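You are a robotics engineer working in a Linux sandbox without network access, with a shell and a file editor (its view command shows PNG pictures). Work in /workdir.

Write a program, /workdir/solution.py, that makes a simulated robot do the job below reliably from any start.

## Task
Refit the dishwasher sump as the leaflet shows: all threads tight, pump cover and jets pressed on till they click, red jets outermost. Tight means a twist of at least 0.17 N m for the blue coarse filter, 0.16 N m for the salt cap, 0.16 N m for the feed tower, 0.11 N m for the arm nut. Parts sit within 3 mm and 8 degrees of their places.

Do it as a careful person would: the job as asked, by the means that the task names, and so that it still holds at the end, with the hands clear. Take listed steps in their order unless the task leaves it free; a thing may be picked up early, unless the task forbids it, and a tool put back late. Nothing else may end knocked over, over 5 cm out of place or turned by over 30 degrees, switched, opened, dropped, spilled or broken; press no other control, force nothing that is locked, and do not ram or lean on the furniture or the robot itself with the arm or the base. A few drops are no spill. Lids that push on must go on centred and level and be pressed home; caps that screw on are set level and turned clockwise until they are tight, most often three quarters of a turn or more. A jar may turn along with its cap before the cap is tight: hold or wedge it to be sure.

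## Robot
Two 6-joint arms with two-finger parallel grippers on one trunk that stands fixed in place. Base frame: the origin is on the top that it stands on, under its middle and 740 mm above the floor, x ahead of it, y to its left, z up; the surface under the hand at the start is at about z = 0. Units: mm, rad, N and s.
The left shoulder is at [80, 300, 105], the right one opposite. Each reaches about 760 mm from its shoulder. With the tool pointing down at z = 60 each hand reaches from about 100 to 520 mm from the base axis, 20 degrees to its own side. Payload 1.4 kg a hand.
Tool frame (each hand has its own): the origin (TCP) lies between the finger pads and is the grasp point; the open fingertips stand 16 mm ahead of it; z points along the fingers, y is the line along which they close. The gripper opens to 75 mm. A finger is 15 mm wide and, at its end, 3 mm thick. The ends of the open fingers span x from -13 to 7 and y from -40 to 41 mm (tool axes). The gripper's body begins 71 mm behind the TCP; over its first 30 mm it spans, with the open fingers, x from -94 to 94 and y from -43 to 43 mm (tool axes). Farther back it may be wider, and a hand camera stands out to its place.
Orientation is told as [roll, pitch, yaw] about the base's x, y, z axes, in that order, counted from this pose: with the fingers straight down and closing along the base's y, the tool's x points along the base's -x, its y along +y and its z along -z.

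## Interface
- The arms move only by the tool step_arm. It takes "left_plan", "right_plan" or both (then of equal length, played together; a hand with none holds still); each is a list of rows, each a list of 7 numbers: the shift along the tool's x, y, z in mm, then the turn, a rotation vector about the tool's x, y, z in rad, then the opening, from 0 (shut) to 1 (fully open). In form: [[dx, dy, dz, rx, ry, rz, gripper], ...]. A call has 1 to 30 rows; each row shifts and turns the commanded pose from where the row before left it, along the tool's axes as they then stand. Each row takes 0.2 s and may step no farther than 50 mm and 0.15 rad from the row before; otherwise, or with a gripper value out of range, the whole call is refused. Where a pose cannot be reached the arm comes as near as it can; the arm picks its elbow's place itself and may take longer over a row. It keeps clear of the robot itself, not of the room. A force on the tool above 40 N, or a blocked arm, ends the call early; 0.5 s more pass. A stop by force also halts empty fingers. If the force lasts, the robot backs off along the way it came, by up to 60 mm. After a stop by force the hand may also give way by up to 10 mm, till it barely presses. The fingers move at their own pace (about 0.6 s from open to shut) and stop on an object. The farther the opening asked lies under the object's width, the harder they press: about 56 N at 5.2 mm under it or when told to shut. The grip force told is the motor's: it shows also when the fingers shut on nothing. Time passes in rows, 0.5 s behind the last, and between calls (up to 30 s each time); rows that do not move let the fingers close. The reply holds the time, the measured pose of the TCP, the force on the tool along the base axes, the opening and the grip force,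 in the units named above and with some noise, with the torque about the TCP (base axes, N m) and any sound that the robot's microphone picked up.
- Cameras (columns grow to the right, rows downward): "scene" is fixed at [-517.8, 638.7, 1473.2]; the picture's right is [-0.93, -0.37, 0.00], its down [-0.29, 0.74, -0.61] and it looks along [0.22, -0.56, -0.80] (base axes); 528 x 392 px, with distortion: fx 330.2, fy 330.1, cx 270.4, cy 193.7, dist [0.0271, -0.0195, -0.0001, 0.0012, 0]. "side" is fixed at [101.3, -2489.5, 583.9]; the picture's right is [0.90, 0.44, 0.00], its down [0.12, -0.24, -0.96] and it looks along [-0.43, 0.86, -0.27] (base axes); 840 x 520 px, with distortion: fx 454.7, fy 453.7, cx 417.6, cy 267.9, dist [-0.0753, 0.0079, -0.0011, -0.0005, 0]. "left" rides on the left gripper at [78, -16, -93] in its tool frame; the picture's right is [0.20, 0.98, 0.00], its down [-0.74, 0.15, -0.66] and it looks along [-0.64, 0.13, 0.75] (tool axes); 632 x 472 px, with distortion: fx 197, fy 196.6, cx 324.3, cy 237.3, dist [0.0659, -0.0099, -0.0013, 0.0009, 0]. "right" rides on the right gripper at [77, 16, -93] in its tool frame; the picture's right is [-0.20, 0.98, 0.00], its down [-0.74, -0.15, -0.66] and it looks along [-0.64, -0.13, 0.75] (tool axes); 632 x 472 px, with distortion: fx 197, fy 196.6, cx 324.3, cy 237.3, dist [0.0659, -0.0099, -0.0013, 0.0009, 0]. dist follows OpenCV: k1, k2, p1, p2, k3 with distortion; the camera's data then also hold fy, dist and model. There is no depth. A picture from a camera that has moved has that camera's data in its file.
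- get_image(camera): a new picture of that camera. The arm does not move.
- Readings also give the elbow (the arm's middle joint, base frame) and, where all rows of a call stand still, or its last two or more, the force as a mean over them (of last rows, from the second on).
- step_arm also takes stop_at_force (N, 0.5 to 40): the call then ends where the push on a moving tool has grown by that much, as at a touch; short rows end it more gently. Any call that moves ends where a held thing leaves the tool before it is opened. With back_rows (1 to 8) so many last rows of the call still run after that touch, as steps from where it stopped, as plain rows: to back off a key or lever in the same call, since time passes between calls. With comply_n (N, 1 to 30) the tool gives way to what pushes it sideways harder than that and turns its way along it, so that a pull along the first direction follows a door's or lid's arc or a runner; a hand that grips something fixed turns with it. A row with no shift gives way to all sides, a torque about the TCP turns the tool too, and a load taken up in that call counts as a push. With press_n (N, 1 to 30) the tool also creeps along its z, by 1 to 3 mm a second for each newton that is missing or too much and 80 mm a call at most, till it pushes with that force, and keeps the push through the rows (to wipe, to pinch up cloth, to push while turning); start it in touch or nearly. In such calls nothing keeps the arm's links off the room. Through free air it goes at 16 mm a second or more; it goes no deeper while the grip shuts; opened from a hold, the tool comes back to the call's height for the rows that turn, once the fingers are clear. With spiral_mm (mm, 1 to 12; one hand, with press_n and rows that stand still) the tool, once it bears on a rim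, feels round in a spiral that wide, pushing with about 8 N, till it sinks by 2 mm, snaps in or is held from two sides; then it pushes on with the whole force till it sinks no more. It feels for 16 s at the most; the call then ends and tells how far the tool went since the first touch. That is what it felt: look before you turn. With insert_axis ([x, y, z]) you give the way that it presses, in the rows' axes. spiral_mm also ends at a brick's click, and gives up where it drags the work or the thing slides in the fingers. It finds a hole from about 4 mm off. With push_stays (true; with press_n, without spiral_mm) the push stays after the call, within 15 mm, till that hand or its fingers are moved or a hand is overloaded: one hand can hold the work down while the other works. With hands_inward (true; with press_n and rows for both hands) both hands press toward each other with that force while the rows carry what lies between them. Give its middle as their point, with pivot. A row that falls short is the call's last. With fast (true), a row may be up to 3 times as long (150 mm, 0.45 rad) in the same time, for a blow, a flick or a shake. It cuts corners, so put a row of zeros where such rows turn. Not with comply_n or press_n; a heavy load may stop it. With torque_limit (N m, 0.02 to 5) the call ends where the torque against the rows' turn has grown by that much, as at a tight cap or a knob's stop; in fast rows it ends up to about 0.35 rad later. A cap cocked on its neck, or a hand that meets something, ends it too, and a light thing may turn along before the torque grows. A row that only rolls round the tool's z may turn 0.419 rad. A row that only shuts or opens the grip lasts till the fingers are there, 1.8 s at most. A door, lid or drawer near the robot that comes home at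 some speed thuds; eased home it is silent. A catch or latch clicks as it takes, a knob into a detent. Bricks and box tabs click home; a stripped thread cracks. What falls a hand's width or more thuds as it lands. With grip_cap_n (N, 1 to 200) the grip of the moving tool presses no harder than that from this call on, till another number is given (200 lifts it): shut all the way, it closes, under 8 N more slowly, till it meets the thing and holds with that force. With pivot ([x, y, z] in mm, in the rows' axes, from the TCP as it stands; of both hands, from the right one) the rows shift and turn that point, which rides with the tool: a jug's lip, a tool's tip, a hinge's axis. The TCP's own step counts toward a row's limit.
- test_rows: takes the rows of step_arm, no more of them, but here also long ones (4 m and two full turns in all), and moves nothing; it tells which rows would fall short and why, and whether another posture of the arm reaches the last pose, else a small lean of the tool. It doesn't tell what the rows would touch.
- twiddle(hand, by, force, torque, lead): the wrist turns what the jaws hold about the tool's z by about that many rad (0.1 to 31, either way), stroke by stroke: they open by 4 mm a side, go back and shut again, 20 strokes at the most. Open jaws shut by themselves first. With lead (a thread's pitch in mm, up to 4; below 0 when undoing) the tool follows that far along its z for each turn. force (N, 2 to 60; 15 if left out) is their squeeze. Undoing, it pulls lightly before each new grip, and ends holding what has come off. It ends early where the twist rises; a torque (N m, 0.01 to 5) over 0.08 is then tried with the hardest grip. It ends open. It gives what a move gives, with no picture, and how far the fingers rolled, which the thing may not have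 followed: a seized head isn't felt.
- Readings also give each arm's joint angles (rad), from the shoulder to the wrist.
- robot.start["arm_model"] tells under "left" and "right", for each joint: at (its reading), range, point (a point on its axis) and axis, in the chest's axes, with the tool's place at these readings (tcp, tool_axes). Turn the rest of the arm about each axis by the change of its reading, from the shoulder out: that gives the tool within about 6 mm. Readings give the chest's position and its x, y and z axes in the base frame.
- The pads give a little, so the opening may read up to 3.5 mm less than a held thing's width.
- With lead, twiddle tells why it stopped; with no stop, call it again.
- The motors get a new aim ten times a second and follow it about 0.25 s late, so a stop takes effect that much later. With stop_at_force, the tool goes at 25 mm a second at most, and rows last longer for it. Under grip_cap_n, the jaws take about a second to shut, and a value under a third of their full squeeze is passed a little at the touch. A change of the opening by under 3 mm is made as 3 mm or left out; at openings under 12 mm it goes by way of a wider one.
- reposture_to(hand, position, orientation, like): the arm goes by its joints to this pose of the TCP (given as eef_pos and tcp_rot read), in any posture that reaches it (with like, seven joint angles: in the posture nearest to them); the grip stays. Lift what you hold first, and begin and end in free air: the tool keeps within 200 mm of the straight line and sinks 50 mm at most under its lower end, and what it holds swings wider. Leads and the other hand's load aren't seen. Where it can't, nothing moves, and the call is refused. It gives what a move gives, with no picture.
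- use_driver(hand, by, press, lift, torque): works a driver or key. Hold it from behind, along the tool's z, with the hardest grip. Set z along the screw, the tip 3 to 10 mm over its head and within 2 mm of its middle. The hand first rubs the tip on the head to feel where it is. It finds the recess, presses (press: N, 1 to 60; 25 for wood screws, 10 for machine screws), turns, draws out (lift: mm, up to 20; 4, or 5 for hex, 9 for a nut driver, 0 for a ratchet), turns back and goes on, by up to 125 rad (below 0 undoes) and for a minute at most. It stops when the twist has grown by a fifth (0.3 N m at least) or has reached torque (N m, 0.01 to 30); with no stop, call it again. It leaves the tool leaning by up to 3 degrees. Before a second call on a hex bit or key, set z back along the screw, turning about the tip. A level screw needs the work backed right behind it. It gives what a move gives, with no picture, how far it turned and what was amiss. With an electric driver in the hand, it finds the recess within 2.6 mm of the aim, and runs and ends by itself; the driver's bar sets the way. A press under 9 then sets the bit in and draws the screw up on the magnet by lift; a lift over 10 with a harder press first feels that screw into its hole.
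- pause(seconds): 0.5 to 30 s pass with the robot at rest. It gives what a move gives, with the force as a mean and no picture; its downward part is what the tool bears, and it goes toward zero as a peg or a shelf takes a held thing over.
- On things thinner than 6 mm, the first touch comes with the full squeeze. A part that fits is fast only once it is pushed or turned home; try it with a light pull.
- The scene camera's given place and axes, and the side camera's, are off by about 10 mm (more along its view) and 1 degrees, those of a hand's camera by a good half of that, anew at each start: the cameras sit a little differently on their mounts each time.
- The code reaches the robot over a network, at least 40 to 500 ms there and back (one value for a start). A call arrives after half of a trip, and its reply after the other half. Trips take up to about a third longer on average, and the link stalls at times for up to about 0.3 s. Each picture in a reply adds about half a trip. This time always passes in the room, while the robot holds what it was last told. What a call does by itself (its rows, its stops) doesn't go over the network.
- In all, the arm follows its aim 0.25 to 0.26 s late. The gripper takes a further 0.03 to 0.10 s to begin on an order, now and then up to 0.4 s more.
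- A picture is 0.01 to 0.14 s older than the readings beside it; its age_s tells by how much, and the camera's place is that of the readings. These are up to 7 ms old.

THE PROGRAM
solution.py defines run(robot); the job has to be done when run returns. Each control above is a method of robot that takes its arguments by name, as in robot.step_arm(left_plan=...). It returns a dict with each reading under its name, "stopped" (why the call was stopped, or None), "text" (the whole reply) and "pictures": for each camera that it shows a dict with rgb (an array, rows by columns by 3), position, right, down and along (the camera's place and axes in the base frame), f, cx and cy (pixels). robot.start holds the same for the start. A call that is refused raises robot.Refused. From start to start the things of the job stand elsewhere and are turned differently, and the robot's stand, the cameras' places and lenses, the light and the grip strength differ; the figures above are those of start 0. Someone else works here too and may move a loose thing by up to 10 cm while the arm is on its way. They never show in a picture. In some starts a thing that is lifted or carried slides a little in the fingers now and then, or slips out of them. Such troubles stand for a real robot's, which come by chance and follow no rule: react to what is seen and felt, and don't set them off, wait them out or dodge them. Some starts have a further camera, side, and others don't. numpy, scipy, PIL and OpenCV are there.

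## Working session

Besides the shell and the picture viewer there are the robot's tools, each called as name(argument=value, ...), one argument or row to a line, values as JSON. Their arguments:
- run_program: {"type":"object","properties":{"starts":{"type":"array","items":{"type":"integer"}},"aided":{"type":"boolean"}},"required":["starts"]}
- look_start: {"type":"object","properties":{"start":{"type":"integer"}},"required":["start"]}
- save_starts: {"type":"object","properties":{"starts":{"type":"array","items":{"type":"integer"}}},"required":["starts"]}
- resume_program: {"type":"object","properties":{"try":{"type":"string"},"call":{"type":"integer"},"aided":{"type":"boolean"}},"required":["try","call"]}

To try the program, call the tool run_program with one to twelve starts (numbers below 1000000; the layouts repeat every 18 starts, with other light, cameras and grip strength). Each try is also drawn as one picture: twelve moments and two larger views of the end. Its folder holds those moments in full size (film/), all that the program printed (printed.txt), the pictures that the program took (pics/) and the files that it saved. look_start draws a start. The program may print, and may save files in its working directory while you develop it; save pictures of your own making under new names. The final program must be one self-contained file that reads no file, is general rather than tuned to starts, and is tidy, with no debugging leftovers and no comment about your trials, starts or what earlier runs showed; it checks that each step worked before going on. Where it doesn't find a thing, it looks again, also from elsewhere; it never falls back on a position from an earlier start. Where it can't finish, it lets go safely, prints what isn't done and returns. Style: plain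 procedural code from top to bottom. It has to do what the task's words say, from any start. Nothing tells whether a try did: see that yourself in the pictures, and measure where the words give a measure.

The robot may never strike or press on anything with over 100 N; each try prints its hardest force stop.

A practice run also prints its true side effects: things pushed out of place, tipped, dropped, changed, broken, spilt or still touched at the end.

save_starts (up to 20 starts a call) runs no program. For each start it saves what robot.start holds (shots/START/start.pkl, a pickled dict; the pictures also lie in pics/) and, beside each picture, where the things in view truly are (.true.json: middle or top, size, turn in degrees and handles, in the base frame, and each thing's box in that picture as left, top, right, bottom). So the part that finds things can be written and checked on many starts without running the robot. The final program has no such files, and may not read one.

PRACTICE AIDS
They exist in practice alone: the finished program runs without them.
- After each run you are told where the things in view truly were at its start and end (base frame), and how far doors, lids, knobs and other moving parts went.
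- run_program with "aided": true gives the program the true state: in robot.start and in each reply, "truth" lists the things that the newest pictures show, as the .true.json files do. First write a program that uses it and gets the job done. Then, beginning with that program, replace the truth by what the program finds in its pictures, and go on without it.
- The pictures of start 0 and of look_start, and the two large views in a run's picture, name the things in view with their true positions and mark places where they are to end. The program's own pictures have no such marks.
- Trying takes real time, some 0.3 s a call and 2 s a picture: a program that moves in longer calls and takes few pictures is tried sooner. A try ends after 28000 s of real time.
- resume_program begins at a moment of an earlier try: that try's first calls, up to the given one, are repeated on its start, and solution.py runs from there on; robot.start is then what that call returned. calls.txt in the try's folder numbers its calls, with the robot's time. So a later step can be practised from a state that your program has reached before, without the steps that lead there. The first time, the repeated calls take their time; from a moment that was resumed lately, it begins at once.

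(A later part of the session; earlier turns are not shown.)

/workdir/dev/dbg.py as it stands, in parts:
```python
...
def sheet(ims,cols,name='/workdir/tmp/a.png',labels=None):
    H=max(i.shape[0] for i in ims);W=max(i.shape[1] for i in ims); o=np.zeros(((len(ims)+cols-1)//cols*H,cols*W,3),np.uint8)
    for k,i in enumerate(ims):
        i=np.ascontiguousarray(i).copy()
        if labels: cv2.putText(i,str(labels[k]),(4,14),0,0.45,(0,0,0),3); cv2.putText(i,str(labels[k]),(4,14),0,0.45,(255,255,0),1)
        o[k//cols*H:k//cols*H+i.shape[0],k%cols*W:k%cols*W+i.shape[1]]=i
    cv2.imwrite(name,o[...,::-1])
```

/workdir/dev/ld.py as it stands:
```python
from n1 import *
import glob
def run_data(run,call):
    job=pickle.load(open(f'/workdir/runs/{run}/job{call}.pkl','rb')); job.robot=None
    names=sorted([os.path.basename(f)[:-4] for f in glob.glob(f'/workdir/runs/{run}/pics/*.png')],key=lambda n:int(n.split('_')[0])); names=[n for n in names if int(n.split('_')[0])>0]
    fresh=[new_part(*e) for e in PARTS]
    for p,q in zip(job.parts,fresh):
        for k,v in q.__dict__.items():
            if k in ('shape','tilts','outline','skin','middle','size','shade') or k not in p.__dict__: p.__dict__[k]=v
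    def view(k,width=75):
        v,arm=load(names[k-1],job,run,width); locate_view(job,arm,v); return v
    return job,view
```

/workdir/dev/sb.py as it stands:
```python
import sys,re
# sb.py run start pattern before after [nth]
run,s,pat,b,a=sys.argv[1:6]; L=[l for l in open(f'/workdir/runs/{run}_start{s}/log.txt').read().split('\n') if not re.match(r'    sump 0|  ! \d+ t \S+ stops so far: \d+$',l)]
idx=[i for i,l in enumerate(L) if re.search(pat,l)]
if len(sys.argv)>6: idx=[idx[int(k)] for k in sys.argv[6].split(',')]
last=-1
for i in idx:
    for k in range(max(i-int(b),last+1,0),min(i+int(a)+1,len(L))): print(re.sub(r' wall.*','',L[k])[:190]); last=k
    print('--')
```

```bash
cd /workdir; for s in 2005 2009; do echo == $s; python dev/sb.py 028 $s "DROP spray" 1 22 | cut -c1-200; done
```

```text
== 2005
      #186 p226 load 0.64: mine-true [-0.1 -0.9 0.6] true [243.0, 71.0, 60.0] tilt 1 yaw -89.0 [46.0, 74.0]
DROP spray arm travel row 3 of 7 call 840
SETBACK spray arm it slipped out of the fingers
KEEP 842
  inspect [327.0 62.2 47.2] left ((0.20 [317.8 77.7 46.2] 9.31) (0.20 [314.9 69.7 56.2] 24.64) (0.18 [313.6 70.9 54.1] 12.21) (0.18 [315.0 83.7 51.0] 11.09))
      #187 p230 inspect 0.20: mine-true [40.3 1.5 22.2] true [283.0, 72.0, 24.0] tilt 0 yaw -90.0 [11.0, 36.0]
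      #188 p230 inspect 0.20: mine-true [40.3 1.5 22.2] true [283.0, 72.0, 24.0] tilt 0 yaw -90.0 [11.0, 36.0]
  inspect [483.9 -29.9 47.6] right ((0.24 [506.7 -36.7 36.4] 52.66) (0.22 [496.5 -32.2 55.5] 51.88) (0.20 [500.0 -44.2 59.6] 77.67) (0.20 [519.0 -21.8 25.4] 63.75))
      #189 p244 inspect 0.24: mine-true [229.2 -112.6 12.4] true [283.0, 72.0, 24.0] tilt 0 yaw -90.0 [11.0, 36.0]
      #190 p244 inspect 0.24: mine-true [229.2 -112.6 12.4] true [283.0, 72.0, 24.0] tilt 0 yaw -90.0 [11.0, 36.0]
  inspect [495.2 162.1 49.5] left ()
      #191 p246 inspect 0.00: mine-true [217.5 86.2 37.8] true [283.0, 72.0, 24.0] tilt 0 yaw -90.0 [11.0, 36.0]
      #192 p246 inspect 0.00: mine-true [217.5 86.2 37.8] true [283.0, 72.0, 24.0] tilt 0 yaw -90.0 [11.0, 36.0]
  inspect [308.8 117.3 45.0] left ((0.26 [309.1 83.5 50.5] 0.21) (0.25 [313.5 88.1 51.8] 26.03) (0.25 [314.3 84.1 50.3] 18.29) (0.24 [317.4 80.2 45.2] 0.57))
      #193 p248 inspect 0.26: mine-true [31.4 7.5 26.5] true [283.0, 72.0, 24.0] tilt 0 yaw -90.0 [11.0, 36.0]
      #194 p248 inspect 0.26: mine-true [31.4 7.5 26.5] true [283.0, 72.0, 24.0] tilt 0 yaw -90.0 [11.0, 36.0]
  inspect [293.2 85.5 46.5] left ((0.28 [279.4 82.2 42.2] 133.06) (0.27 [279.3 82.2 42.2] 132.94) (0.22 [287.9 76.4 39.4] 135.68) (0.21 [269.9 88.9 35.2] 46.91))
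      #195 p250 inspect 0.28: mine-true [1.7 6.2 18.2] true [283.0, 72.0, 24.0] tilt 0 yaw -90.0 [11.0, 36.0]
      #196 p250 inspect 0.28: mine-true [1.7 6.2 18.2] true [283.0, 72.0, 24.0] tilt 0 yaw -90.0 [11.0, 36.0]
  inspect [297.5 44.1 54.3] right ((0.24 [289.6 37.0 52.6] 110.74) (0.24 [289.5 37.3 52.4] 110.44) (0.24 [316.7 42.8 38.5] 0.10) (0.23 [318.0 48.8 37.7] 0.43))
      #197 p264 inspect 0.24: mine-true [12.0 -39.0 28.6] true [283.0, 72.0, 24.0] tilt 0 yaw -90.0 [11.0, 36.0]
      #198 p264 inspect 0.24: mine-true [12.0 -39.0 28.6] true [283.0, 72.0, 24.0] tilt 0 yaw -90.0 [11.0, 36.0]
  inspect [477.9 -34.7 51.8] right ((0.22 [493.6 -34.3 50.3] 80.36) (0.22 [488.9 -29.0 60.0] 89.92) (0.21 [496.2 -1.1 55.8] 121.24) (0.21 [500.1 3.3 45.5] 136.69))
      #199 p266 inspect 0.22: mine-true [216.1 -110.1 26.3] true [283.0, 72.0, 24.0] tilt 0 yaw -90.0 [11.0, 36.0]
--
== 2009
      #85 p97 load 0.69: mine-true [-0.8 -1.5 0.7] true [198.0, 79.0, 58.0] tilt 14 yaw -109.0 [32.0, 84.0]
DROP spray arm travel row 2 of 8 call 441
SETBACK spray arm it slipped out of the fingers
KEEP 443
  inspect [267.2 47.3 26.7] left ((0.22 [222.9 69.5 25.2] 90.59) (0.21 [221.7 71.2 27.7] 90.54) (0.21 [222.1 69.6 26.4] 90.69) (0.20 [222.1 69.6 26.6] 90.62))
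      #86 p101 inspect 0.22: mine-true [0.9 -2.5 1.2] true [219.0, 73.0, 24.0] tilt 0 yaw -106.0 [11.0, 36.0]
      #87 p101 inspect 0.22: mine-true [0.9 -2.5 1.2] true [219.0, 73.0, 24.0] tilt 0 yaw -106.0 [11.0, 36.0]
  inspect [221.4 71.2 23.6] right ((0.74 [222.0 73.4 21.9] 0.20) (0.74 [222.0 73.4 21.9] 0.18) (0.74 [222.0 73.4 21.9] 0.18) (0.73 [222.0 73.4 21.9] 0.17))
      #88 p115 inspect 0.74: mine-true [0.0 1.5 -2.1] true [219.0, 73.0, 24.0] tilt 0 yaw -106.0 [11.0, 36.0]
      #89 p115 inspect 0.74: mine-true [0.0 1.5 -2.1] true [219.0, 73.0, 24.0] tilt 0 yaw -106.0 [11.0, 36.0]
  plan left 3.95 lean 30.00 46.20 joints (-0.79 -0.10 2.32 0.64 0.48 0.99) False
  again [-1.0 -1.0 2.1] 0.61 285 0.66
      #90 p116 again 0.61: mine-true [-0.8 0.6 0.2] true [219.0, 73.0, 24.0] tilt 0 yaw -106.0 [11.0, 36.0]
  again [0.9 -0.9 -0.1] 0.67 361 0.64
      #91 p117 again 0.67: mine-true [0.2 -0.3 0.1] true [219.0, 73.0, 24.0] tilt 0 yaw -106.0 [11.0, 36.0]
  grip left miss [-0.3 1.2 -0.3] width 44.90 46.20 F [0.2 0.7 -0.5]
  load [0.7 0.0 -0.3 -0.3 0.0 -0.1] 0.69 353 y 0.05
      #92 p118 load 0.69: mine-true [-0.2 0.1 0.1] true [221.0, 85.0, 61.0] tilt 1 yaw -106.0 [46.0, 75.0]
DROP spray arm travel row 7 of 8 call 491
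SETBACK spray arm it slipped out of the fingers
KEEP 493
  support [0.3 0.0 0.1 -0.0 0.0 -0.0] 0.62 65 2
      #93 p122 support 0.62: mine-true [0.4 0.1 -0.4] true [422.0, 10.0, 87.0] tilt 0 yaw -178.0 [35.0, 139.0]
  on seat snug [0.8 0.3 -0.9] 0.27 free [-2.7 3.3 -73.8] 9.91 0.36 472 miss 71.89
--
      #94 p122 seat 0.36: mine-true [84.6 -23.5 -4.6] true [333.0, 37.0, 49.0] tilt 3 yaw -39.0 [35.0, 63.0]
  inspect [429.4 10.5 47.5] left ((0.18 [454.9 -2.9 59.7] 100.70) (0.16 [452.6 -3.9 62.0] 100.17) (0.15 [418.6 12.8 37.1] 0.47) (0.14 [397.2 27.8 52.3] 81.91))
      #95 p122 inspect 0.18: mine-true [118.6 -39.0 10.7] true [333.0, 37.0, 49.0] tilt 3 yaw -39.0 [35.0, 63.0]
      #96 p122 inspect 0.18: mine-true [118.6 -39.0 10.7] true [333.0, 37.0, 49.0] tilt 3 yaw -39.0 [35.0, 63.0]
  inspect [520.0 -74.4 36.3] right ((0.40 [500.1 -62.2 46.7] 139.08))
      #97 p136 inspect 0.40: mine-true [164.0 -97.8 -2.3] true [333.0, 37.0, 49.0] tilt 3 yaw -39.0 [35.0, 63.0]
      #98 p136 inspect 0.40: mine-true [164.0 -97.8 -2.3] true [333.0, 37.0, 49.0] tilt 3 yaw -39.0 [35.0, 63.0]
  inspect [323.1 26.6 47.2] right ((0.26 [356.5 7.8 49.0] 0.80) (0.26 [334.2 -9.1 69.7] 32.59) (0.25 [362.0 12.4 45.7] 1.34) (0.25 [362.0 7.1 49.4] 8.05))
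      #99 p138 inspect 0.26: mine-true [20.4 -28.6 -0.0] true [333.0, 37.0, 49.0] tilt 3 yaw -39.0 [35.0, 63.0]
      #100 p138 inspect 0.26: mine-true [20.4 -28.6 -0.0] true [333.0, 37.0, 49.0] tilt 3 yaw -39.0 [35.0, 63.0]
  inspect [343.9 -6.7 46.3] right ((0.21 [316.7 12.4 61.8] 89.80) (0.21 [316.0 -0.1 63.8] 83.72) (0.20 [362.2 -1.0 46.2] 0.33) (0.19 [368.5 0.1 48.2] 0.24))
      #101 p140 inspect 0.21: mine-true [-19.2 -24.0 12.8] true [333.0, 37.0, 49.0] tilt 3 yaw -39.0 [35.0, 63.0]
      #102 p140 inspect 0.21: mine-true [-19.2 -24.0 12.8] true [333.0, 37.0, 49.0] tilt 3 yaw -39.0 [35.0, 63.0]
  inspect [393.2 140.3 53.9] left ((0.22 [366.1 44.3 47.8] 0.05) (0.21 [365.4 46.0 48.3] 0.32) (0.21 [357.6 50.7 59.7] 90.25) (0.20 [351.9 38.5 47.9] 0.91))
      #103 p142 inspect 0.22: mine-true [30.1 8.2 -1.2] true [333.0, 37.0, 49.0] tilt 3 yaw -39.0 [35.0, 63.0]
      #104 p142 inspect 0.22: mine-true [30.1 8.2 -1.2] true [333.0, 37.0, 49.0] tilt 3 yaw -39.0 [35.0, 63.0]
  inspect [491.6 -96.8 34.2] right ((0.23 [500.9 -61.1 45.6] 4.29) (0.21 [506.3 -58.5 43.0] 8.94) (0.20 [491.0 -110.6 50.1] 48.44) (0.19 [497.6 -74.3 47.8] 15.25))
--
```

```bash
cd /workdir; cat src/c_vision.py; cat src/e_room.py
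```

```text
from b_shapes import *

# ---------------------------------------------------------------- pictures

GAMMA = 2.2


def make_view(picture, T, blockers=()):
    rgb = np.ascontiguousarray(picture["rgb"])
    return Record(rgb=rgb, T=T, blockers=list(blockers), slopes=None, colours=None,
                  f=np.array([picture["f"], picture.get("fy", picture["f"])]), c=np.array([picture["cx"], picture["cy"]]),
                  dist=np.array(picture.get("dist", np.zeros(5)), float),
                  tone=cv2.GaussianBlur(np.log(rgb.astype(np.float32) + 40), (0, 0), 0.6),
                  light=cv2.GaussianBlur((rgb.astype(np.float32) / 255) ** GAMMA, (0, 0), 0.6))


def project(view, P):
    X = (np.asarray(P, float) - view.T[:3, 3]) @ view.T[:3, :3]
    depth = np.maximum(X[..., 2], 1e-3)
    x, y = X[..., 0] / depth, X[..., 1] / depth
    r2 = np.minimum(x * x + y * y, 5)
    k1, k2, p1, p2, k3 = view.dist
    s = 1 + r2 * (k1 + r2 * (k2 + r2 * k3))
    uv = np.stack([x * s + 2 * p1 * x * y + p2 * (r2 + 2 * x * x), y * s + p1 * (r2 + 2 * y * y) + 2 * p2 * x * y], -1)
    return np.where(X[..., 2:] > 5, uv * view.f + view.c, -999.).clip(-999, 1999)


def in_picture(view, uv, margin=4):
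    height, width = view.rgb.shape[:2]
    return (uv > margin).all(-1) & (uv[..., 0] < width - 1 - margin) & (uv[..., 1] < height - 1 - margin)


def solid_edges(solid, eye, spacing):
    """Points, tangents and outward directions on the creases and outlines of a solid."""
    if solid.kind != "lathe":
        if not len(solid.edges):
            return [np.zeros((0, 3))] * 3
        a, b = solid.edges[:, 0], solid.edges[:, 1]
        ends = np.cumsum(norm(b - a))
        along = np.arange(spacing / 2, ends[-1], spacing * (2 if solid.kind == "hull" else 1))
        i = np.searchsorted(ends, along)
        tangent = unit(b - a)[i]
        P = b[i] - tangent * (ends[i] - along)[:, None]
        return P, tangent, np.cross(tangent, UP) + np.sign(P[:, 2:] - solid.at[2]) * UP
    found, profile, e = [], solid.profile, eye - solid.at
    normals = unit(np.diff(profile, axis=0))[:, ::-1] * (1, -1)
    for i, (r, z) in enumerate(profile):
        if r > 0 and i not in solid.smooth:
            m = unit(normals[max(i - 1, 0)] + normals[min(i, len(normals) - 1)])
            a = np.linspace(0, 2 * np.pi, int(min(max(6.3 * r / spacing, 14), 90)), endpoint=False)
            u = np.stack([np.cos(a), np.sin(a), 0 * a], 1)
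            found.append((solid.at + r * u + z * UP, u[:, [1, 0, 2]] * (-1, 1, 0), m[0] * u + m[1] * UP))
    for (r0, z0), (r1, z1), (nr, nz) in zip(profile, profile[1:], normals):
        c = (r0 - nz / nr * (e[2] - z0)) / max(np.hypot(e[0], e[1]), 1e-6) if nr > 0.3 and abs(z1 - z0) > 1.5 else 1
        if abs(c) < 1:
            for a in np.arctan2(e[1], e[0]) + np.arccos(c) * np.array([1, -1]):
                u = np.array([np.cos(a), np.sin(a), 0])
                A, D = r0 * u + z0 * UP, (r1 - r0) * u + (z1 - z0) * UP
                k = int(np.sqrt(max(D @ D - (D @ unit(e - A)) ** 2, 0)) / spacing + 0.7)
                t = (np.arange(k)[:, None] + 0.5) / max(k, 1)
                found.append((solid.at + A + t * D, 0 * t + unit(D), 0 * t + nr * u + nz * UP))
    return [np.vstack(x) for x in zip(*found)]


def solid_hides(solid, P, eye):
    """Which of the points the solid hides from the eye."""
    D = eye - P
    if solid.kind == "wires":
        return np.zeros(len(P), bool)
    if solid.kind == "hull":
        rate = D @ solid.planes[:, :3].T
        t = -(P @ solid.planes[:, :3].T + solid.planes[:, 3]) / np.where(rate == 0, 1e-12, rate)
        return np.where(rate < 0, t, 0).max(1).clip(0) < np.where(rate >= 0, t, 1).min(1).clip(None, 1)
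    P = P - solid.at
    (r0, z0), (r1, z1) = solid.profile[:-1].T, solid.profile[1:].T
    z1 = np.where(z1 == z0, z0 + 0.01, z1)
    slope = (r1 - r0) / (z1 - z0)
    u, v = r0 + slope * (P[:, 2:] - z0), slope * D[:, 2:]
    a = (D[:, :2] ** 2).sum(1)[:, None] - v * v
    b = (P[:, :2] * D[:, :2]).sum(1)[:, None] - u * v
    square = b * b - a * ((P[:, :2] ** 2).sum(1)[:, None] - u * u)
    t = (-b + np.array([1, -1])[:, None, None] * np.sqrt(np.abs(square))) / (a + 1e-12)
    z = P[:, 2:] + t * D[:, 2:]
    return ((square > 0) & (t > 0) & (t < 1) & ((z - z0) * (z - z1) <= 0)).any((0, 2))


def solid_size(solid):
    """Radius of a ball round the solid's reference point that holds all of it."""
    if solid.kind == "lathe":
        return norm(solid.profile).max()
    return norm(solid.points - solid.at).max() if solid.kind == "hull" else 0.


def unhidden(P, eye, things):
    """Which points none of the things, each a shape and its pose, hides from the eye."""
    seen = np.ones(len(P), bool)
    if not len(P):
        return seen
    middle = P.mean(0)
    spread, way = norm(P - middle).max(), eye - middle
    for shape, T in things:
        for solid in shape:
            offset = apply(T, solid.at) - middle
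            if norm(offset - way * np.clip(offset @ way / (way @ way), 0, 1)) < spread + solid_size(solid) and seen.any():
                seen[seen] = ~solid_hides(solid, (P[seen] - T[:3, 3]) @ T[:3, :3], (eye - T[:3, 3]) @ T[:3, :3])
    return seen


def visible_edges(view, shape, T, others=(), pixels=3.):
    """Edge points and tangents, in the shape's frame, that the view shows."""
    eye = (view.T[:3, 3] - T[:3, 3]) @ T[:3, :3]
    found = [solid_edges(s, eye, pixels * norm(eye - s.at) / view.f[0]) for s in shape]
    P, tangent, out = [np.vstack(x) for x in zip(*found)]
    seen = in_picture(view, project(view, apply(T, P)))
    lifted = apply(T, P + 0.25 * out + 0.1 * unit(eye - P))
    seen[seen] = unhidden(lifted[seen], view.T[:3, 3], [(shape, T), *view.blockers, *others])
    return P[seen], tangent[seen]


def edge_geometry(view, T, P, tangent):
    """Picture places and normals of edge points, and how the pose moves them along those normals."""
    W = apply(T, P)
    uv = project(view, W + 0.05 * np.vstack([np.zeros(3), np.eye(3)])[:, None])
    flow = (uv[1:] - uv[0]) / 0.05
    d = unit(np.einsum("kn,kni->ni", T[:3, :3] @ tangent.T, flow))
    n = d[:, ::-1] * (-1, 1)
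    G = (flow * n).sum(2).T
    return uv[0], n, np.c_[G, np.cross(W - T[:3, 3], G)]


def edge_profiles(view, uv, n, reach):
    """Slopes across edge points. Short profiles are taken in linear light, where blur does not shift an edge."""
    s = np.arange(-reach - 1, reach + 1.01, 0.5)
    grid = (uv[:, None] + s[:, None] * n[:, None]).astype(np.float32)
    values = cv2.remap(view.tone if reach > 2 else view.light, grid[..., 0], grid[..., 1], cv2.INTER_LINEAR,
                       borderMode=cv2.BORDER_REPLICATE)
    if reach <= 2:
        values = values / (GAMMA * (values.mean(1, keepdims=True) + 0.03))
    return norm(values[:, 2:] - values[:, :-2])


def strength(slope):
    slope = np.maximum(slope - 0.015, 0)
    return slope / (slope + 0.08)


def nearest_edges(slopes, reach):
    """Offset and weight of the best edge along each profile."""
    s = np.arange(-reach, reach + 0.01, 0.5)
    a, b, c = slopes[:, :-2], slopes[:, 1:-1], slopes[:, 2:]
    offset = s + 0.25 * (a - c) / np.minimum(a - 2 * b + c, -1e-6)
    merit = ((b >= a) & (b > c) & (b > 0.025)) * b ** 0.3 * np.exp(-0.5 * (s / (0.6 * reach)) ** 2)
    i = np.arange(len(slopes)), merit.argmax(1)
    return np.where(merit[i] > 0, offset[i], 0), (merit[i] > 0) * strength(b[i])


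def best_shift(view, uv, n, reach):
    """The shift in the picture that lays most edge points on like-directed edges, and its score."""
    if view.slopes is None:
        gx, gy = [cv2.Sobel(view.tone, -1, a, 1 - a, scale=0.125) for a in (1, 0)]
        xx, xy, yy = (gx * gx).sum(2), (gx * gy).sum(2), (gy * gy).sum(2)
        along = [cv2.sqrt(np.abs(xx * c * c + 2 * xy * c * s + yy * s * s))
                 for c, s in unit(turns(2, np.arange(8) * np.pi / 8)[:, :2, 0]).tolist()]
        clear = [np.maximum(along[k] - along[k - 4] - 0.01, 0) for k in range(8)]
        view.slopes = [np.pad((255 * cv2.GaussianBlur(g / (g + 0.06), (0, 0), 1.2)).astype(np.uint8), 64) for g in clear]
    kinds = np.round(np.arctan2(n[:, 1], n[:, 0]) * 8 / np.pi).astype(int) % 8
    total = np.zeros((2 * reach + 1,) * 2, np.int32)
    for (u, v), k in zip(uv.round().astype(int) + 64 - reach, kinds):
        total += view.slopes[k][v:v + 2 * reach + 1, u:u + 2 * reach + 1]
    v, u = np.unravel_index(total.argmax(), total.shape)
    return np.array([u - reach, v - reach], float), total.max() / 255 / len(uv)


def search_edges(slopes, J, prior, off, reach, rng):
    """The small motion that puts most edge points on edges, by an annealed random search."""
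    merit = strength(slopes) * (0.25 + 0.75 * slopes / (cv2.dilate(slopes, np.ones((1, 5))) + 1e-6)) ** 2
    cov = np.linalg.inv(J.T @ J / len(J) / (0.4 * reach) ** 2 + prior)
    mean, best, rows = np.zeros(6), np.zeros(6), np.arange(len(J)) * merit.shape[1]
    for _ in range(9):
        d = np.vstack([best, mean + rng.standard_normal((200, 6)) @ np.linalg.cholesky(cov).T])
        table = cv2.GaussianBlur(merit, (0, 1), max(0.8, 0.7 * np.sqrt(6 * np.mean((J @ cov) * J))))
        table[:, [0, -1]] = merit.mean()
        at = (d @ J.T * 2 + merit.shape[1] / 2).clip(0, merit.shape[1] - 1).astype(int)
        value = table.ravel()[at + rows].sum(1) - 0.5 * (((d + off) @ prior) * (d + off)).sum(1)
        top = d[np.argsort(-value)[:20]]
        cov, mean, best = 0.3 * cov + 0.7 * np.cov(top.T), top.mean(0), top[0]
    return best


def fit(views, shape, T0, spread, others=(), shift=0, reaches=(4,), start=None, seed=0):
    """The pose near T0 that lays a shape's edges on those of the pictures.

    spread holds the prior's deviations or its information matrix. The score is the mean match, 0 to 1.
    """
    prior = np.diag(np.asarray(spread, float) ** -2) if np.ndim(spread) == 1 else spread
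    T, rng = T0 if start is None else start, np.random.default_rng(seed)
    for stage, reach in [("shift", shift)] * bool(shift) + [("search", r) for r in reaches] + [("polish", 1.5)] * 2:
        edges = [(v, *visible_edges(v, shape, T, others)) for v in views]
        edges = [(v, *edge_geometry(v, T, P, tangent)) for v, P, tangent in edges if len(P) >= 8]
        if not edges:
            return Record(T=T, score=0., count=0, information=0 * prior)
        J, off = np.vstack([e[3] for e in edges]), difference(T, T0)
        if stage == "shift":
            goal = np.concatenate([n @ best_shift(v, uv, n, reach)[0] for v, uv, n, _ in edges])
            T = nudged(T, np.linalg.solve(0.05 * J.T @ J + prior, 0.05 * J.T @ goal - prior @ off))
            continue
        slopes = np.vstack([edge_profiles(v, uv, n, reach) for v, uv, n, _ in edges])
        if stage == "search":
            T = nudged(T, search_edges(slopes, J, prior, off, reach, rng))
            continue
        goal, weight = nearest_edges(slopes, reach)
        d = np.zeros(6)
        for _ in range(4):
            w = weight / (1 + ((goal - J @ d) / 0.6) ** 2)
            information = (J.T * w) @ J
            d = np.linalg.solve(information + prior, J.T @ (w * goal) - prior @ off)
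        T = nudged(T, d)
    match = np.sqrt(weight) * np.exp(-0.5 * ((goal - J @ d) / 0.7) ** 2)
    return Record(T=T, score=float(match.mean()), count=len(J), information=information)
from d_robot import *

# ---------------------------------------------------------------- keeping clear

BOARD = box((-190, -420, -5), (106, 420, BOARD_TOP))
PEG = stud(14, BOARD_TOP, 21, -147, 235)
LEAFLET = hull([(x, y, z) for y in (-216, 216) for x, z in ((-3, 0), (145, 265), (200, 265), (200, 0))])
TOWEL = box((-190, -700, 0), (130, -505, 85))
POSTS = [stud(60, 0, 60), stud(30, 0, 900), stud(55, 0, 150, 60, 300), stud(55, 0, 150, 60, -300)]


def fixtures(job):
    return [(SUMP, job.sump), ([BOARD, PEG, TOWEL], job.board), ([LEAFLET], job.leaflet), (POSTS, np.eye(4))]


def find_leaflet(job, views):
    """The leaflet leans behind the sump; its outline tells where."""
    corners = np.array([(0, -210, 5), (0, 210, 5), (145, 210, 265), (145, -210, 265)])
    face, others = [wires(np.stack([corners, np.roll(corners, 1, 0)], 1))], [(SUMP, job.sump)]
    places = job.board @ frame(p=[(132, y, 0) for y in range(-120, 121, 30)])
    views = sorted(views, key=lambda v: -len(visible_edges(v, face, places[4], others)[0]) * norm(v.T[:3, 3] - places[4, :3, 3]))
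    return max((fit(views[:6], face, T, [8, 15, 2, .01, .02, .03], others, reaches=(10, 5, 3)) for T in places),
               key=lambda f: f.score).T


def solid_distance(solid, P):
    """A lower bound on the distance of points from a solid whose hollows are filled; below 0 inside."""
    if solid.kind == "hull":
        return (P @ solid.planes[:, :3].T + solid.planes[:, 3]).max(-1)
    r, z = np.hypot(P[:, 0] - solid.at[0], P[:, 1] - solid.at[1]), P[:, 2]
    return np.min([np.maximum(r - max(r0, r1), np.maximum(z0 - z, z - z1))
                   for (r0, z0), (r1, z1) in zip(solid.profile, solid.profile[1:]) if z1 > z0], 0)


def clearance(P, radii, obstacles, floor=True):
    """For each set of balls, its least distance from the obstacles, told up to 25 mm."""
    flat, radii = P.reshape(-1, 3), np.broadcast_to(radii, P.shape[:-1]).ravel()
    least = np.minimum(flat[:, 2] - radii, 25) if floor else np.full(len(flat), 25.)
    order = np.argsort(flat[:, 1])
    across, margin = flat[order, 1], 25 + radii.max(initial=0)
    for shape, T in obstacles:
        for solid in shape:
            corners = apply(T, outline_points([solid]))
            low, high = corners.min(0) - margin, corners.max(0) + margin
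            near = order[np.searchsorted(across, low[1]):np.searchsorted(across, high[1])]
            near = near[((flat[near] > low) & (flat[near] < high)).all(1)]
            distance = solid_distance(solid, (flat[near] - T[:3, 3]) @ T[:3, :3])
            least[near] = np.minimum(least[near], distance - radii[near])
    return least.reshape(P.shape[:-1]).min(-1)


def outline_points(shape, count=12):
    """Points whose convex hull is about that of the shape."""
    ring = turns(2, np.arange(count) * 2 * np.pi / count)[:, :, 0]
    return np.vstack([s.points if s.kind == "hull" else
                      np.vstack([s.at + r * ring + z * UP for r, z in s.profile if r > 0]) for s in shape])


def hand_balls(arm, width):
    """Balls, in the tool frame, that stand for the fingers, the gripper's body, the camera and the wrist."""
    balls = []
    for z, back, thick in [(15.5, -5, 2.6), (9, -9, 3.6), (2, -15, 4.8), (-6, -21, 6), (-15, -29, 7.5), (-27, -41, 13),
                           (-40, -54, 18.5), (-54, -70, 24.5)]:
        for x in np.linspace(7.5, back, 2 + int((7.5 - back) / 16)):
            balls += [(x, side * (width / 2 + y), z, 0.02 * (15.5 - z)) for side in (1, -1) for y in (0, thick)]
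    half = max(43, width / 2 + 25) - 8
    balls += [(x, y, -71 if x < -50 else -68, 11) for x in np.linspace(-86, 0, 6) for y in np.linspace(-half, half, 5)]
    balls += [(x, -16 * arm.side + y, z, 13) for x, z in ((85, -85), (65, -104), (92, -106), (35, -115)) for y in (-13, 13)]
    balls += [(-44, 0, z, 40) for z in (-105, -140, -175, -210)]
    balls = np.array(balls)
    return balls[:, :3], balls[:, 3]


def self_clearance(arm, q, T):
    """Distance of the hand from its own upper arm and foot, the trunk, the other arm at rest and the beam under both."""
    balls = np.array([(10, 25, 3, 13), (10, -25, 3, 13), (82, -16 * arm.side, -130, 18), (-44, 0, -130, 40),
                      (-44, 0, -215, 40)] + [(x, y, -64, 17) for x in (-85, -2) for y in (-53, 53)])
    P, points = apply(T, balls[:, :3]), forward(arm.base, q)[1]
    least = norm(np.maximum(np.abs(P) - (45, 402, 55), 0))
    other = arm.base - 600 * arm.side * EY
    for a, b, radius in ((points[..., 1:2, :], points[..., 2:3, :], 47), (arm.base, arm.base + 64 * UP, 59),
                         (0 * UP, 900 * UP, 20), (other, other + 380 * UP, 72)):
        t = (((P - a) * (b - a)).sum(-1) / ((b - a) ** 2).sum(-1)).clip(0, 1)
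        least = np.minimum(least, norm(P - a - t[..., None] * (b - a)) - radius)
    return (least - balls[:, 3]).min(-1)


def ease(arm, T):
    """How far tool poses are from the arm's limits, in rad; below 0 where it cannot take them."""
    q = joints_to(arm, T)
    return np.minimum(joint_room(q), 0.03 + self_clearance(arm, q, T) / 100)
```

```bash
cd /workdir; cat dev/dbg.py dev/n1.py | head -90; sed -n 1,149p src/f_motion.py | grep -n "def \|^[A-Z]"; ls runs/028_start2005 | head -50
```

```text
import sys; sys.path.insert(0,'/workdir/src')
from f_motion import *
import pickle,time,os
np.set_printoptions(precision=1,suppress=True,linewidth=200)
class Spy:
    """wraps robot: logs every call to log.txt"""
    def __init__(s,robot): s.r=robot; s.start=robot.start; s.Refused=robot.Refused; s.n=0; s.truth={}; s.note_truth(robot.start); s.f=open('log.txt','w'); s.pics=0; s.t=robot.start.get('t',0)
    def note_truth(s,r):
        for t in r.get('truth') or []:
            if 'tilt' in t and t['size'][0]<300: s.truth[t['name']+(str(round(t['centre'][0]/15))+','+str(round(t['centre'][1]/15)) if 'jet' in t['name'] else '')]=t
    def say(s,*a): print(*a,file=s.f,flush=True)
    def __getattr__(s,m):
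        def f(**k):
            r=getattr(s.r,m)(**k); s.n+=1; s.note_truth(r); s.t=r.get('t',s.t)
            if m=='get_image': s.pics+=1
            else:
                ex=[l for l in r['text'].split('\n') if l and not l.startswith(('t:','left_','right_','chest','left joints','right joints','head','stops so far'))]
                if ex: s.say('  !',s.n,'t',s.t,' | '.join(ex))
            return r
        return f
def overlay(view,items,P,size,n=300):
    eye=view.T[:3,3]; d=np.asarray(P,float)-eye; D=norm(d); d/=D
    u=unit(np.cross(d,UP)); w=np.cross(d,u); gg=(np.mgrid[0:n,0:n]-n/2)*size/n
    uv=project(view,P+gg[1][...,None]*u+gg[0][...,None]*w).astype(np.float32)
    im=cv2.remap(view.rgb,uv[...,0],uv[...,1],cv2.INTER_CUBIC)
    for k,(s,T) in enumerate(items):
        for q in apply(T,visible_edges(view,s,T,[o for j,o in enumerate(items) if j!=k])[0])-eye:
            if q@d>10: cv2.circle(im,tuple(((np.array([q@u,q@w])/(q@d)*D*n/size+n/2)*16).astype(int).clip(-99999,99999).tolist()),13,(255,0,255),-1,cv2.LINE_AA,4)
    return im
def sheet(ims,cols,name='/workdir/tmp/a.png',labels=None):
    H=max(i.shape[0] for i in ims);W=max(i.shape[1] for i in ims); o=np.zeros(((len(ims)+cols-1)//cols*H,cols*W,3),np.uint8)
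    for k,i in enumerate(ims):
        i=np.ascontiguousarray(i).copy()
        if labels: cv2.putText(i,str(labels[k]),(4,14),0,0.45,(0,0,0),3); cv2.putText(i,str(labels[k]),(4,14),0,0.45,(255,255,0),1)
        o[k//cols*H:k//cols*H+i.shape[0],k%cols*W:k%cols*W+i.shape[1]]=i
    cv2.imwrite(name,o[...,::-1])
from harness import *
import json
job=pickle.load(open('/workdir/runs/016_start25/job774.pkl','rb')); job.robot=None
NOM={'left':frame(Rotation.from_matrix(np.array([[.2,.98,0],[-.74,.15,-.66],[-.64,.13,.75]]).T).as_matrix(),(78,-16,-93)),
     'right':frame(Rotation.from_matrix(np.array([[-.2,.98,0],[-.74,-.15,-.66],[-.64,-.13,.75]]).T).as_matrix(),(77,16,-93))}
def load(n,job,run='016_start25',width=15):
    hand=n.split('_')[1]; d=json.load(open(f'/workdir/runs/{run}/pics/{n}.json'))
    d['rgb']=cv2.imread(f'/workdir/runs/{run}/pics/{n}.png')[...,::-1]; arm=job.arms[hand]
    C=frame(Rotation.from_matrix(np.array([d[k] for k in ('right','down','along')]).T).as_matrix(),d['position'])
    arm.q=joints_for(arm.base,C@inverse(NOM[hand])); arm.width=width
    v=make_view(d,np.eye(4)); place_view(arm,v); return v,arm
if __name__=='__main__':
  sa=part_of(job,'spray arm'); ims=[]
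  for n,w in [('773_left',75),('775_left',20),('782_left',20),('818_right',15),('830_right',27),('845_left',15),('859_left',27),('861_left',75),('864_left',75),('866_left',75),('868_left',75),('905_left',15),('917_left',27)]:
    v,arm=load(n,job,width=w)
    f=fit([v],SUMP,job.sump,[5,5,5,.02,.02,.02],bodies(job),16,(8,4))
    v.T=job.sump@inverse(f.T)@v.T; v.blockers=[(v.blockers[0][0],job.sump@inverse(f.T)@v.tool)]
    others=mounted(job,sa)
    best=max((fit([v],sa.shape,sa.T@frame(turns(2,a)),[4,4,4,.02,.02,.1],others,reaches=(12,6,3),seed=s) for a in (0,.25) for s in range(3)),key=lambda f:f.score)
    out=[]
    for x in NIPPLES:
        T=best.T@frame(p=(x,0,0)); s=unit(T[:3,3]-v.T[:3,3]); u=unit(np.cross(s,UP)); w_=np.cross(u,s); A=np.array([u,w_,s]).T
        g=fit([v],[stud(3.8,15.7,24.5)],T,belief(T,20*UP,[3,3,.1,.001,.001,.001],A),others,reaches=(4,3))
        if g.count and g.score>.5: out.append('%d: %s %.2f/%d d%d'%(x,fmt(((g.T-T)[:3,3]@A)[:2]),g.score,g.count,norm(T[:3,3]-v.T[:3,3]))); ims.append(overlay(v,[(sa.shape,best.T)],apply(T,20*UP),40,200))
    print(n,'sump %.2f/%d'%(f.score,f.count),'arm %.2f/%d'%(best.score,best.count),fmt(best.T[:3,3]-apply(job.sump,(*TOWER_SEAT,106))),*out,sep=' | ')
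  sheet(ims[:28],7)
6:def listen(job, reply):
11:def send(job, arm, aims, **options):
36:def in_steps(arm, qs, pace):
46:def follow(job, arm, qs, pace=36, down=None, **options):
66:def line(arm, A, B):
73:def glide(job, arm, T, pace=20, down=None):
77:def settle(job, arm, T, point, tolerance, tries=4):
87:def set_grip(job, arm, opening):
92:def take_picture(job, arm):
96:def look(job, arm):
114:def polar_pose(arm, bearing, radius, height, pitch):
120:SURVEY = [(0, 280, 240, 20), (-40, 280, 240, 20), (-65, 200, 185, 5), (-15, 160, 175, 5), (40, 160, 175, 5),
124:def survey(job):
134:    def at_shot(i):
calls.txt
film
film.png
job100.pkl
job119.pkl
job212.pkl
job24.pkl
job40.pkl
job445.pkl
job446.pkl
job473.pkl
job491.pkl
job532.pkl
job639.pkl
job691.pkl
job70.pkl
job803.pkl
job827.pkl
job842.pkl
job973.pkl
log.txt
pics
printed.txt
snaps
solution.py
```

```bash
cd /workdir; sed -n 92,149p src/f_motion.py; cat > dev/w1.py <<'E'
from ld import *
import sys
ims=[]
for run,call,ks in [('028_start2005',842,[229,230,231,232,236,238]),('028_start2009',493,[121,122,123,124,130,131])]:
    job,view=run_data(run,call)
    for k in ks: ims.append(view(k).rgb)
sheet(ims,3)
E
cd dev; python w1.py
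```

```text
def take_picture(job, arm):
    return listen(job, job.robot.get_image(camera=arm.name))["pictures"][arm.name]


def look(job, arm):
    """A picture from a hand, placed by the sump; if that isn't where it was, it is sought further out."""
    view, drift = make_view(take_picture(job, arm), np.eye(4)), job.drift
    for slide in (0, 6, 25):
        allow_drift(job, slide)
        found = locate_view(job, arm, view)
        note(job, "    sump", slide, found.count, found.score, difference(job.sump, job.board)[[0, 1, 5]] * (1, 1, 57.3))
        if found.count < 140 or found.score >= 0.45:
            return view
    job.drift = drift
    T = find_sump([view], [shifted(job.sump, (x, y, 0)) for x in range(-90, 91, 45) for y in range(-90, 91, 45)])
    if T is not None and norm((T - job.sump)[:3, 3]) > 15:
        move_sump(job, T)
        allow_drift(job, 20)
        locate_view(job, arm, view)
    return view


def polar_pose(arm, bearing, radius, height, pitch):
    """A pose round the arm's base; bearings, in degrees, count away from the other arm."""
    heading = np.radians(bearing) * arm.side
    return tool_frame(arm.base + (radius * np.cos(heading), radius * np.sin(heading), height), heading, np.radians(pitch))


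SURVEY = [(0, 280, 240, 20), (-40, 280, 240, 20), (-65, 200, 185, 5), (-15, 160, 175, 5), (40, 160, 175, 5),
          (45, 280, 240, 20)]


def survey(job):
    """Looks over the bench with both hands, and from that learns their cameras' places and their errors."""
    shots = []
    for arm in job.arms.values():
        for place in SURVEY:
            follow(job, arm, [joints_to(arm, polar_pose(arm, *place))])
            shots.append((arm, arm.q, arm.sense, take_picture(job, arm)))
        calibrate_mount(arm, [(picture, forward(arm.base, q)[0]) for a, q, _, picture in shots if a is arm])
    views = [make_view(picture, np.eye(4)) for *_, picture in shots]

    def at_shot(i):
        arm, arm.q, arm.sense, _ = shots[i]
        return arm

    for i, view in enumerate(views):
        place_view(at_shot(i), view)
    job.sump = job.board = find_sump(views, [frame(p=(x, y, 0)) for x in (350, 410) for y in range(-160, 361, 40)])
    if job.sump is None:
        raise Unfinished("the sump was not found")
    for i in sorted(range(len(views)), key=lambda i: -len(visible_edges(views[i], SUMP, job.sump)[0])):
        locate_view(job, at_shot(i), views[i])
    for i, view in enumerate(views):
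        locate_view(job, at_shot(i), view, learn=False)
        view.slopes = None
    job.leaflet = find_leaflet(job, views)
    return views
```

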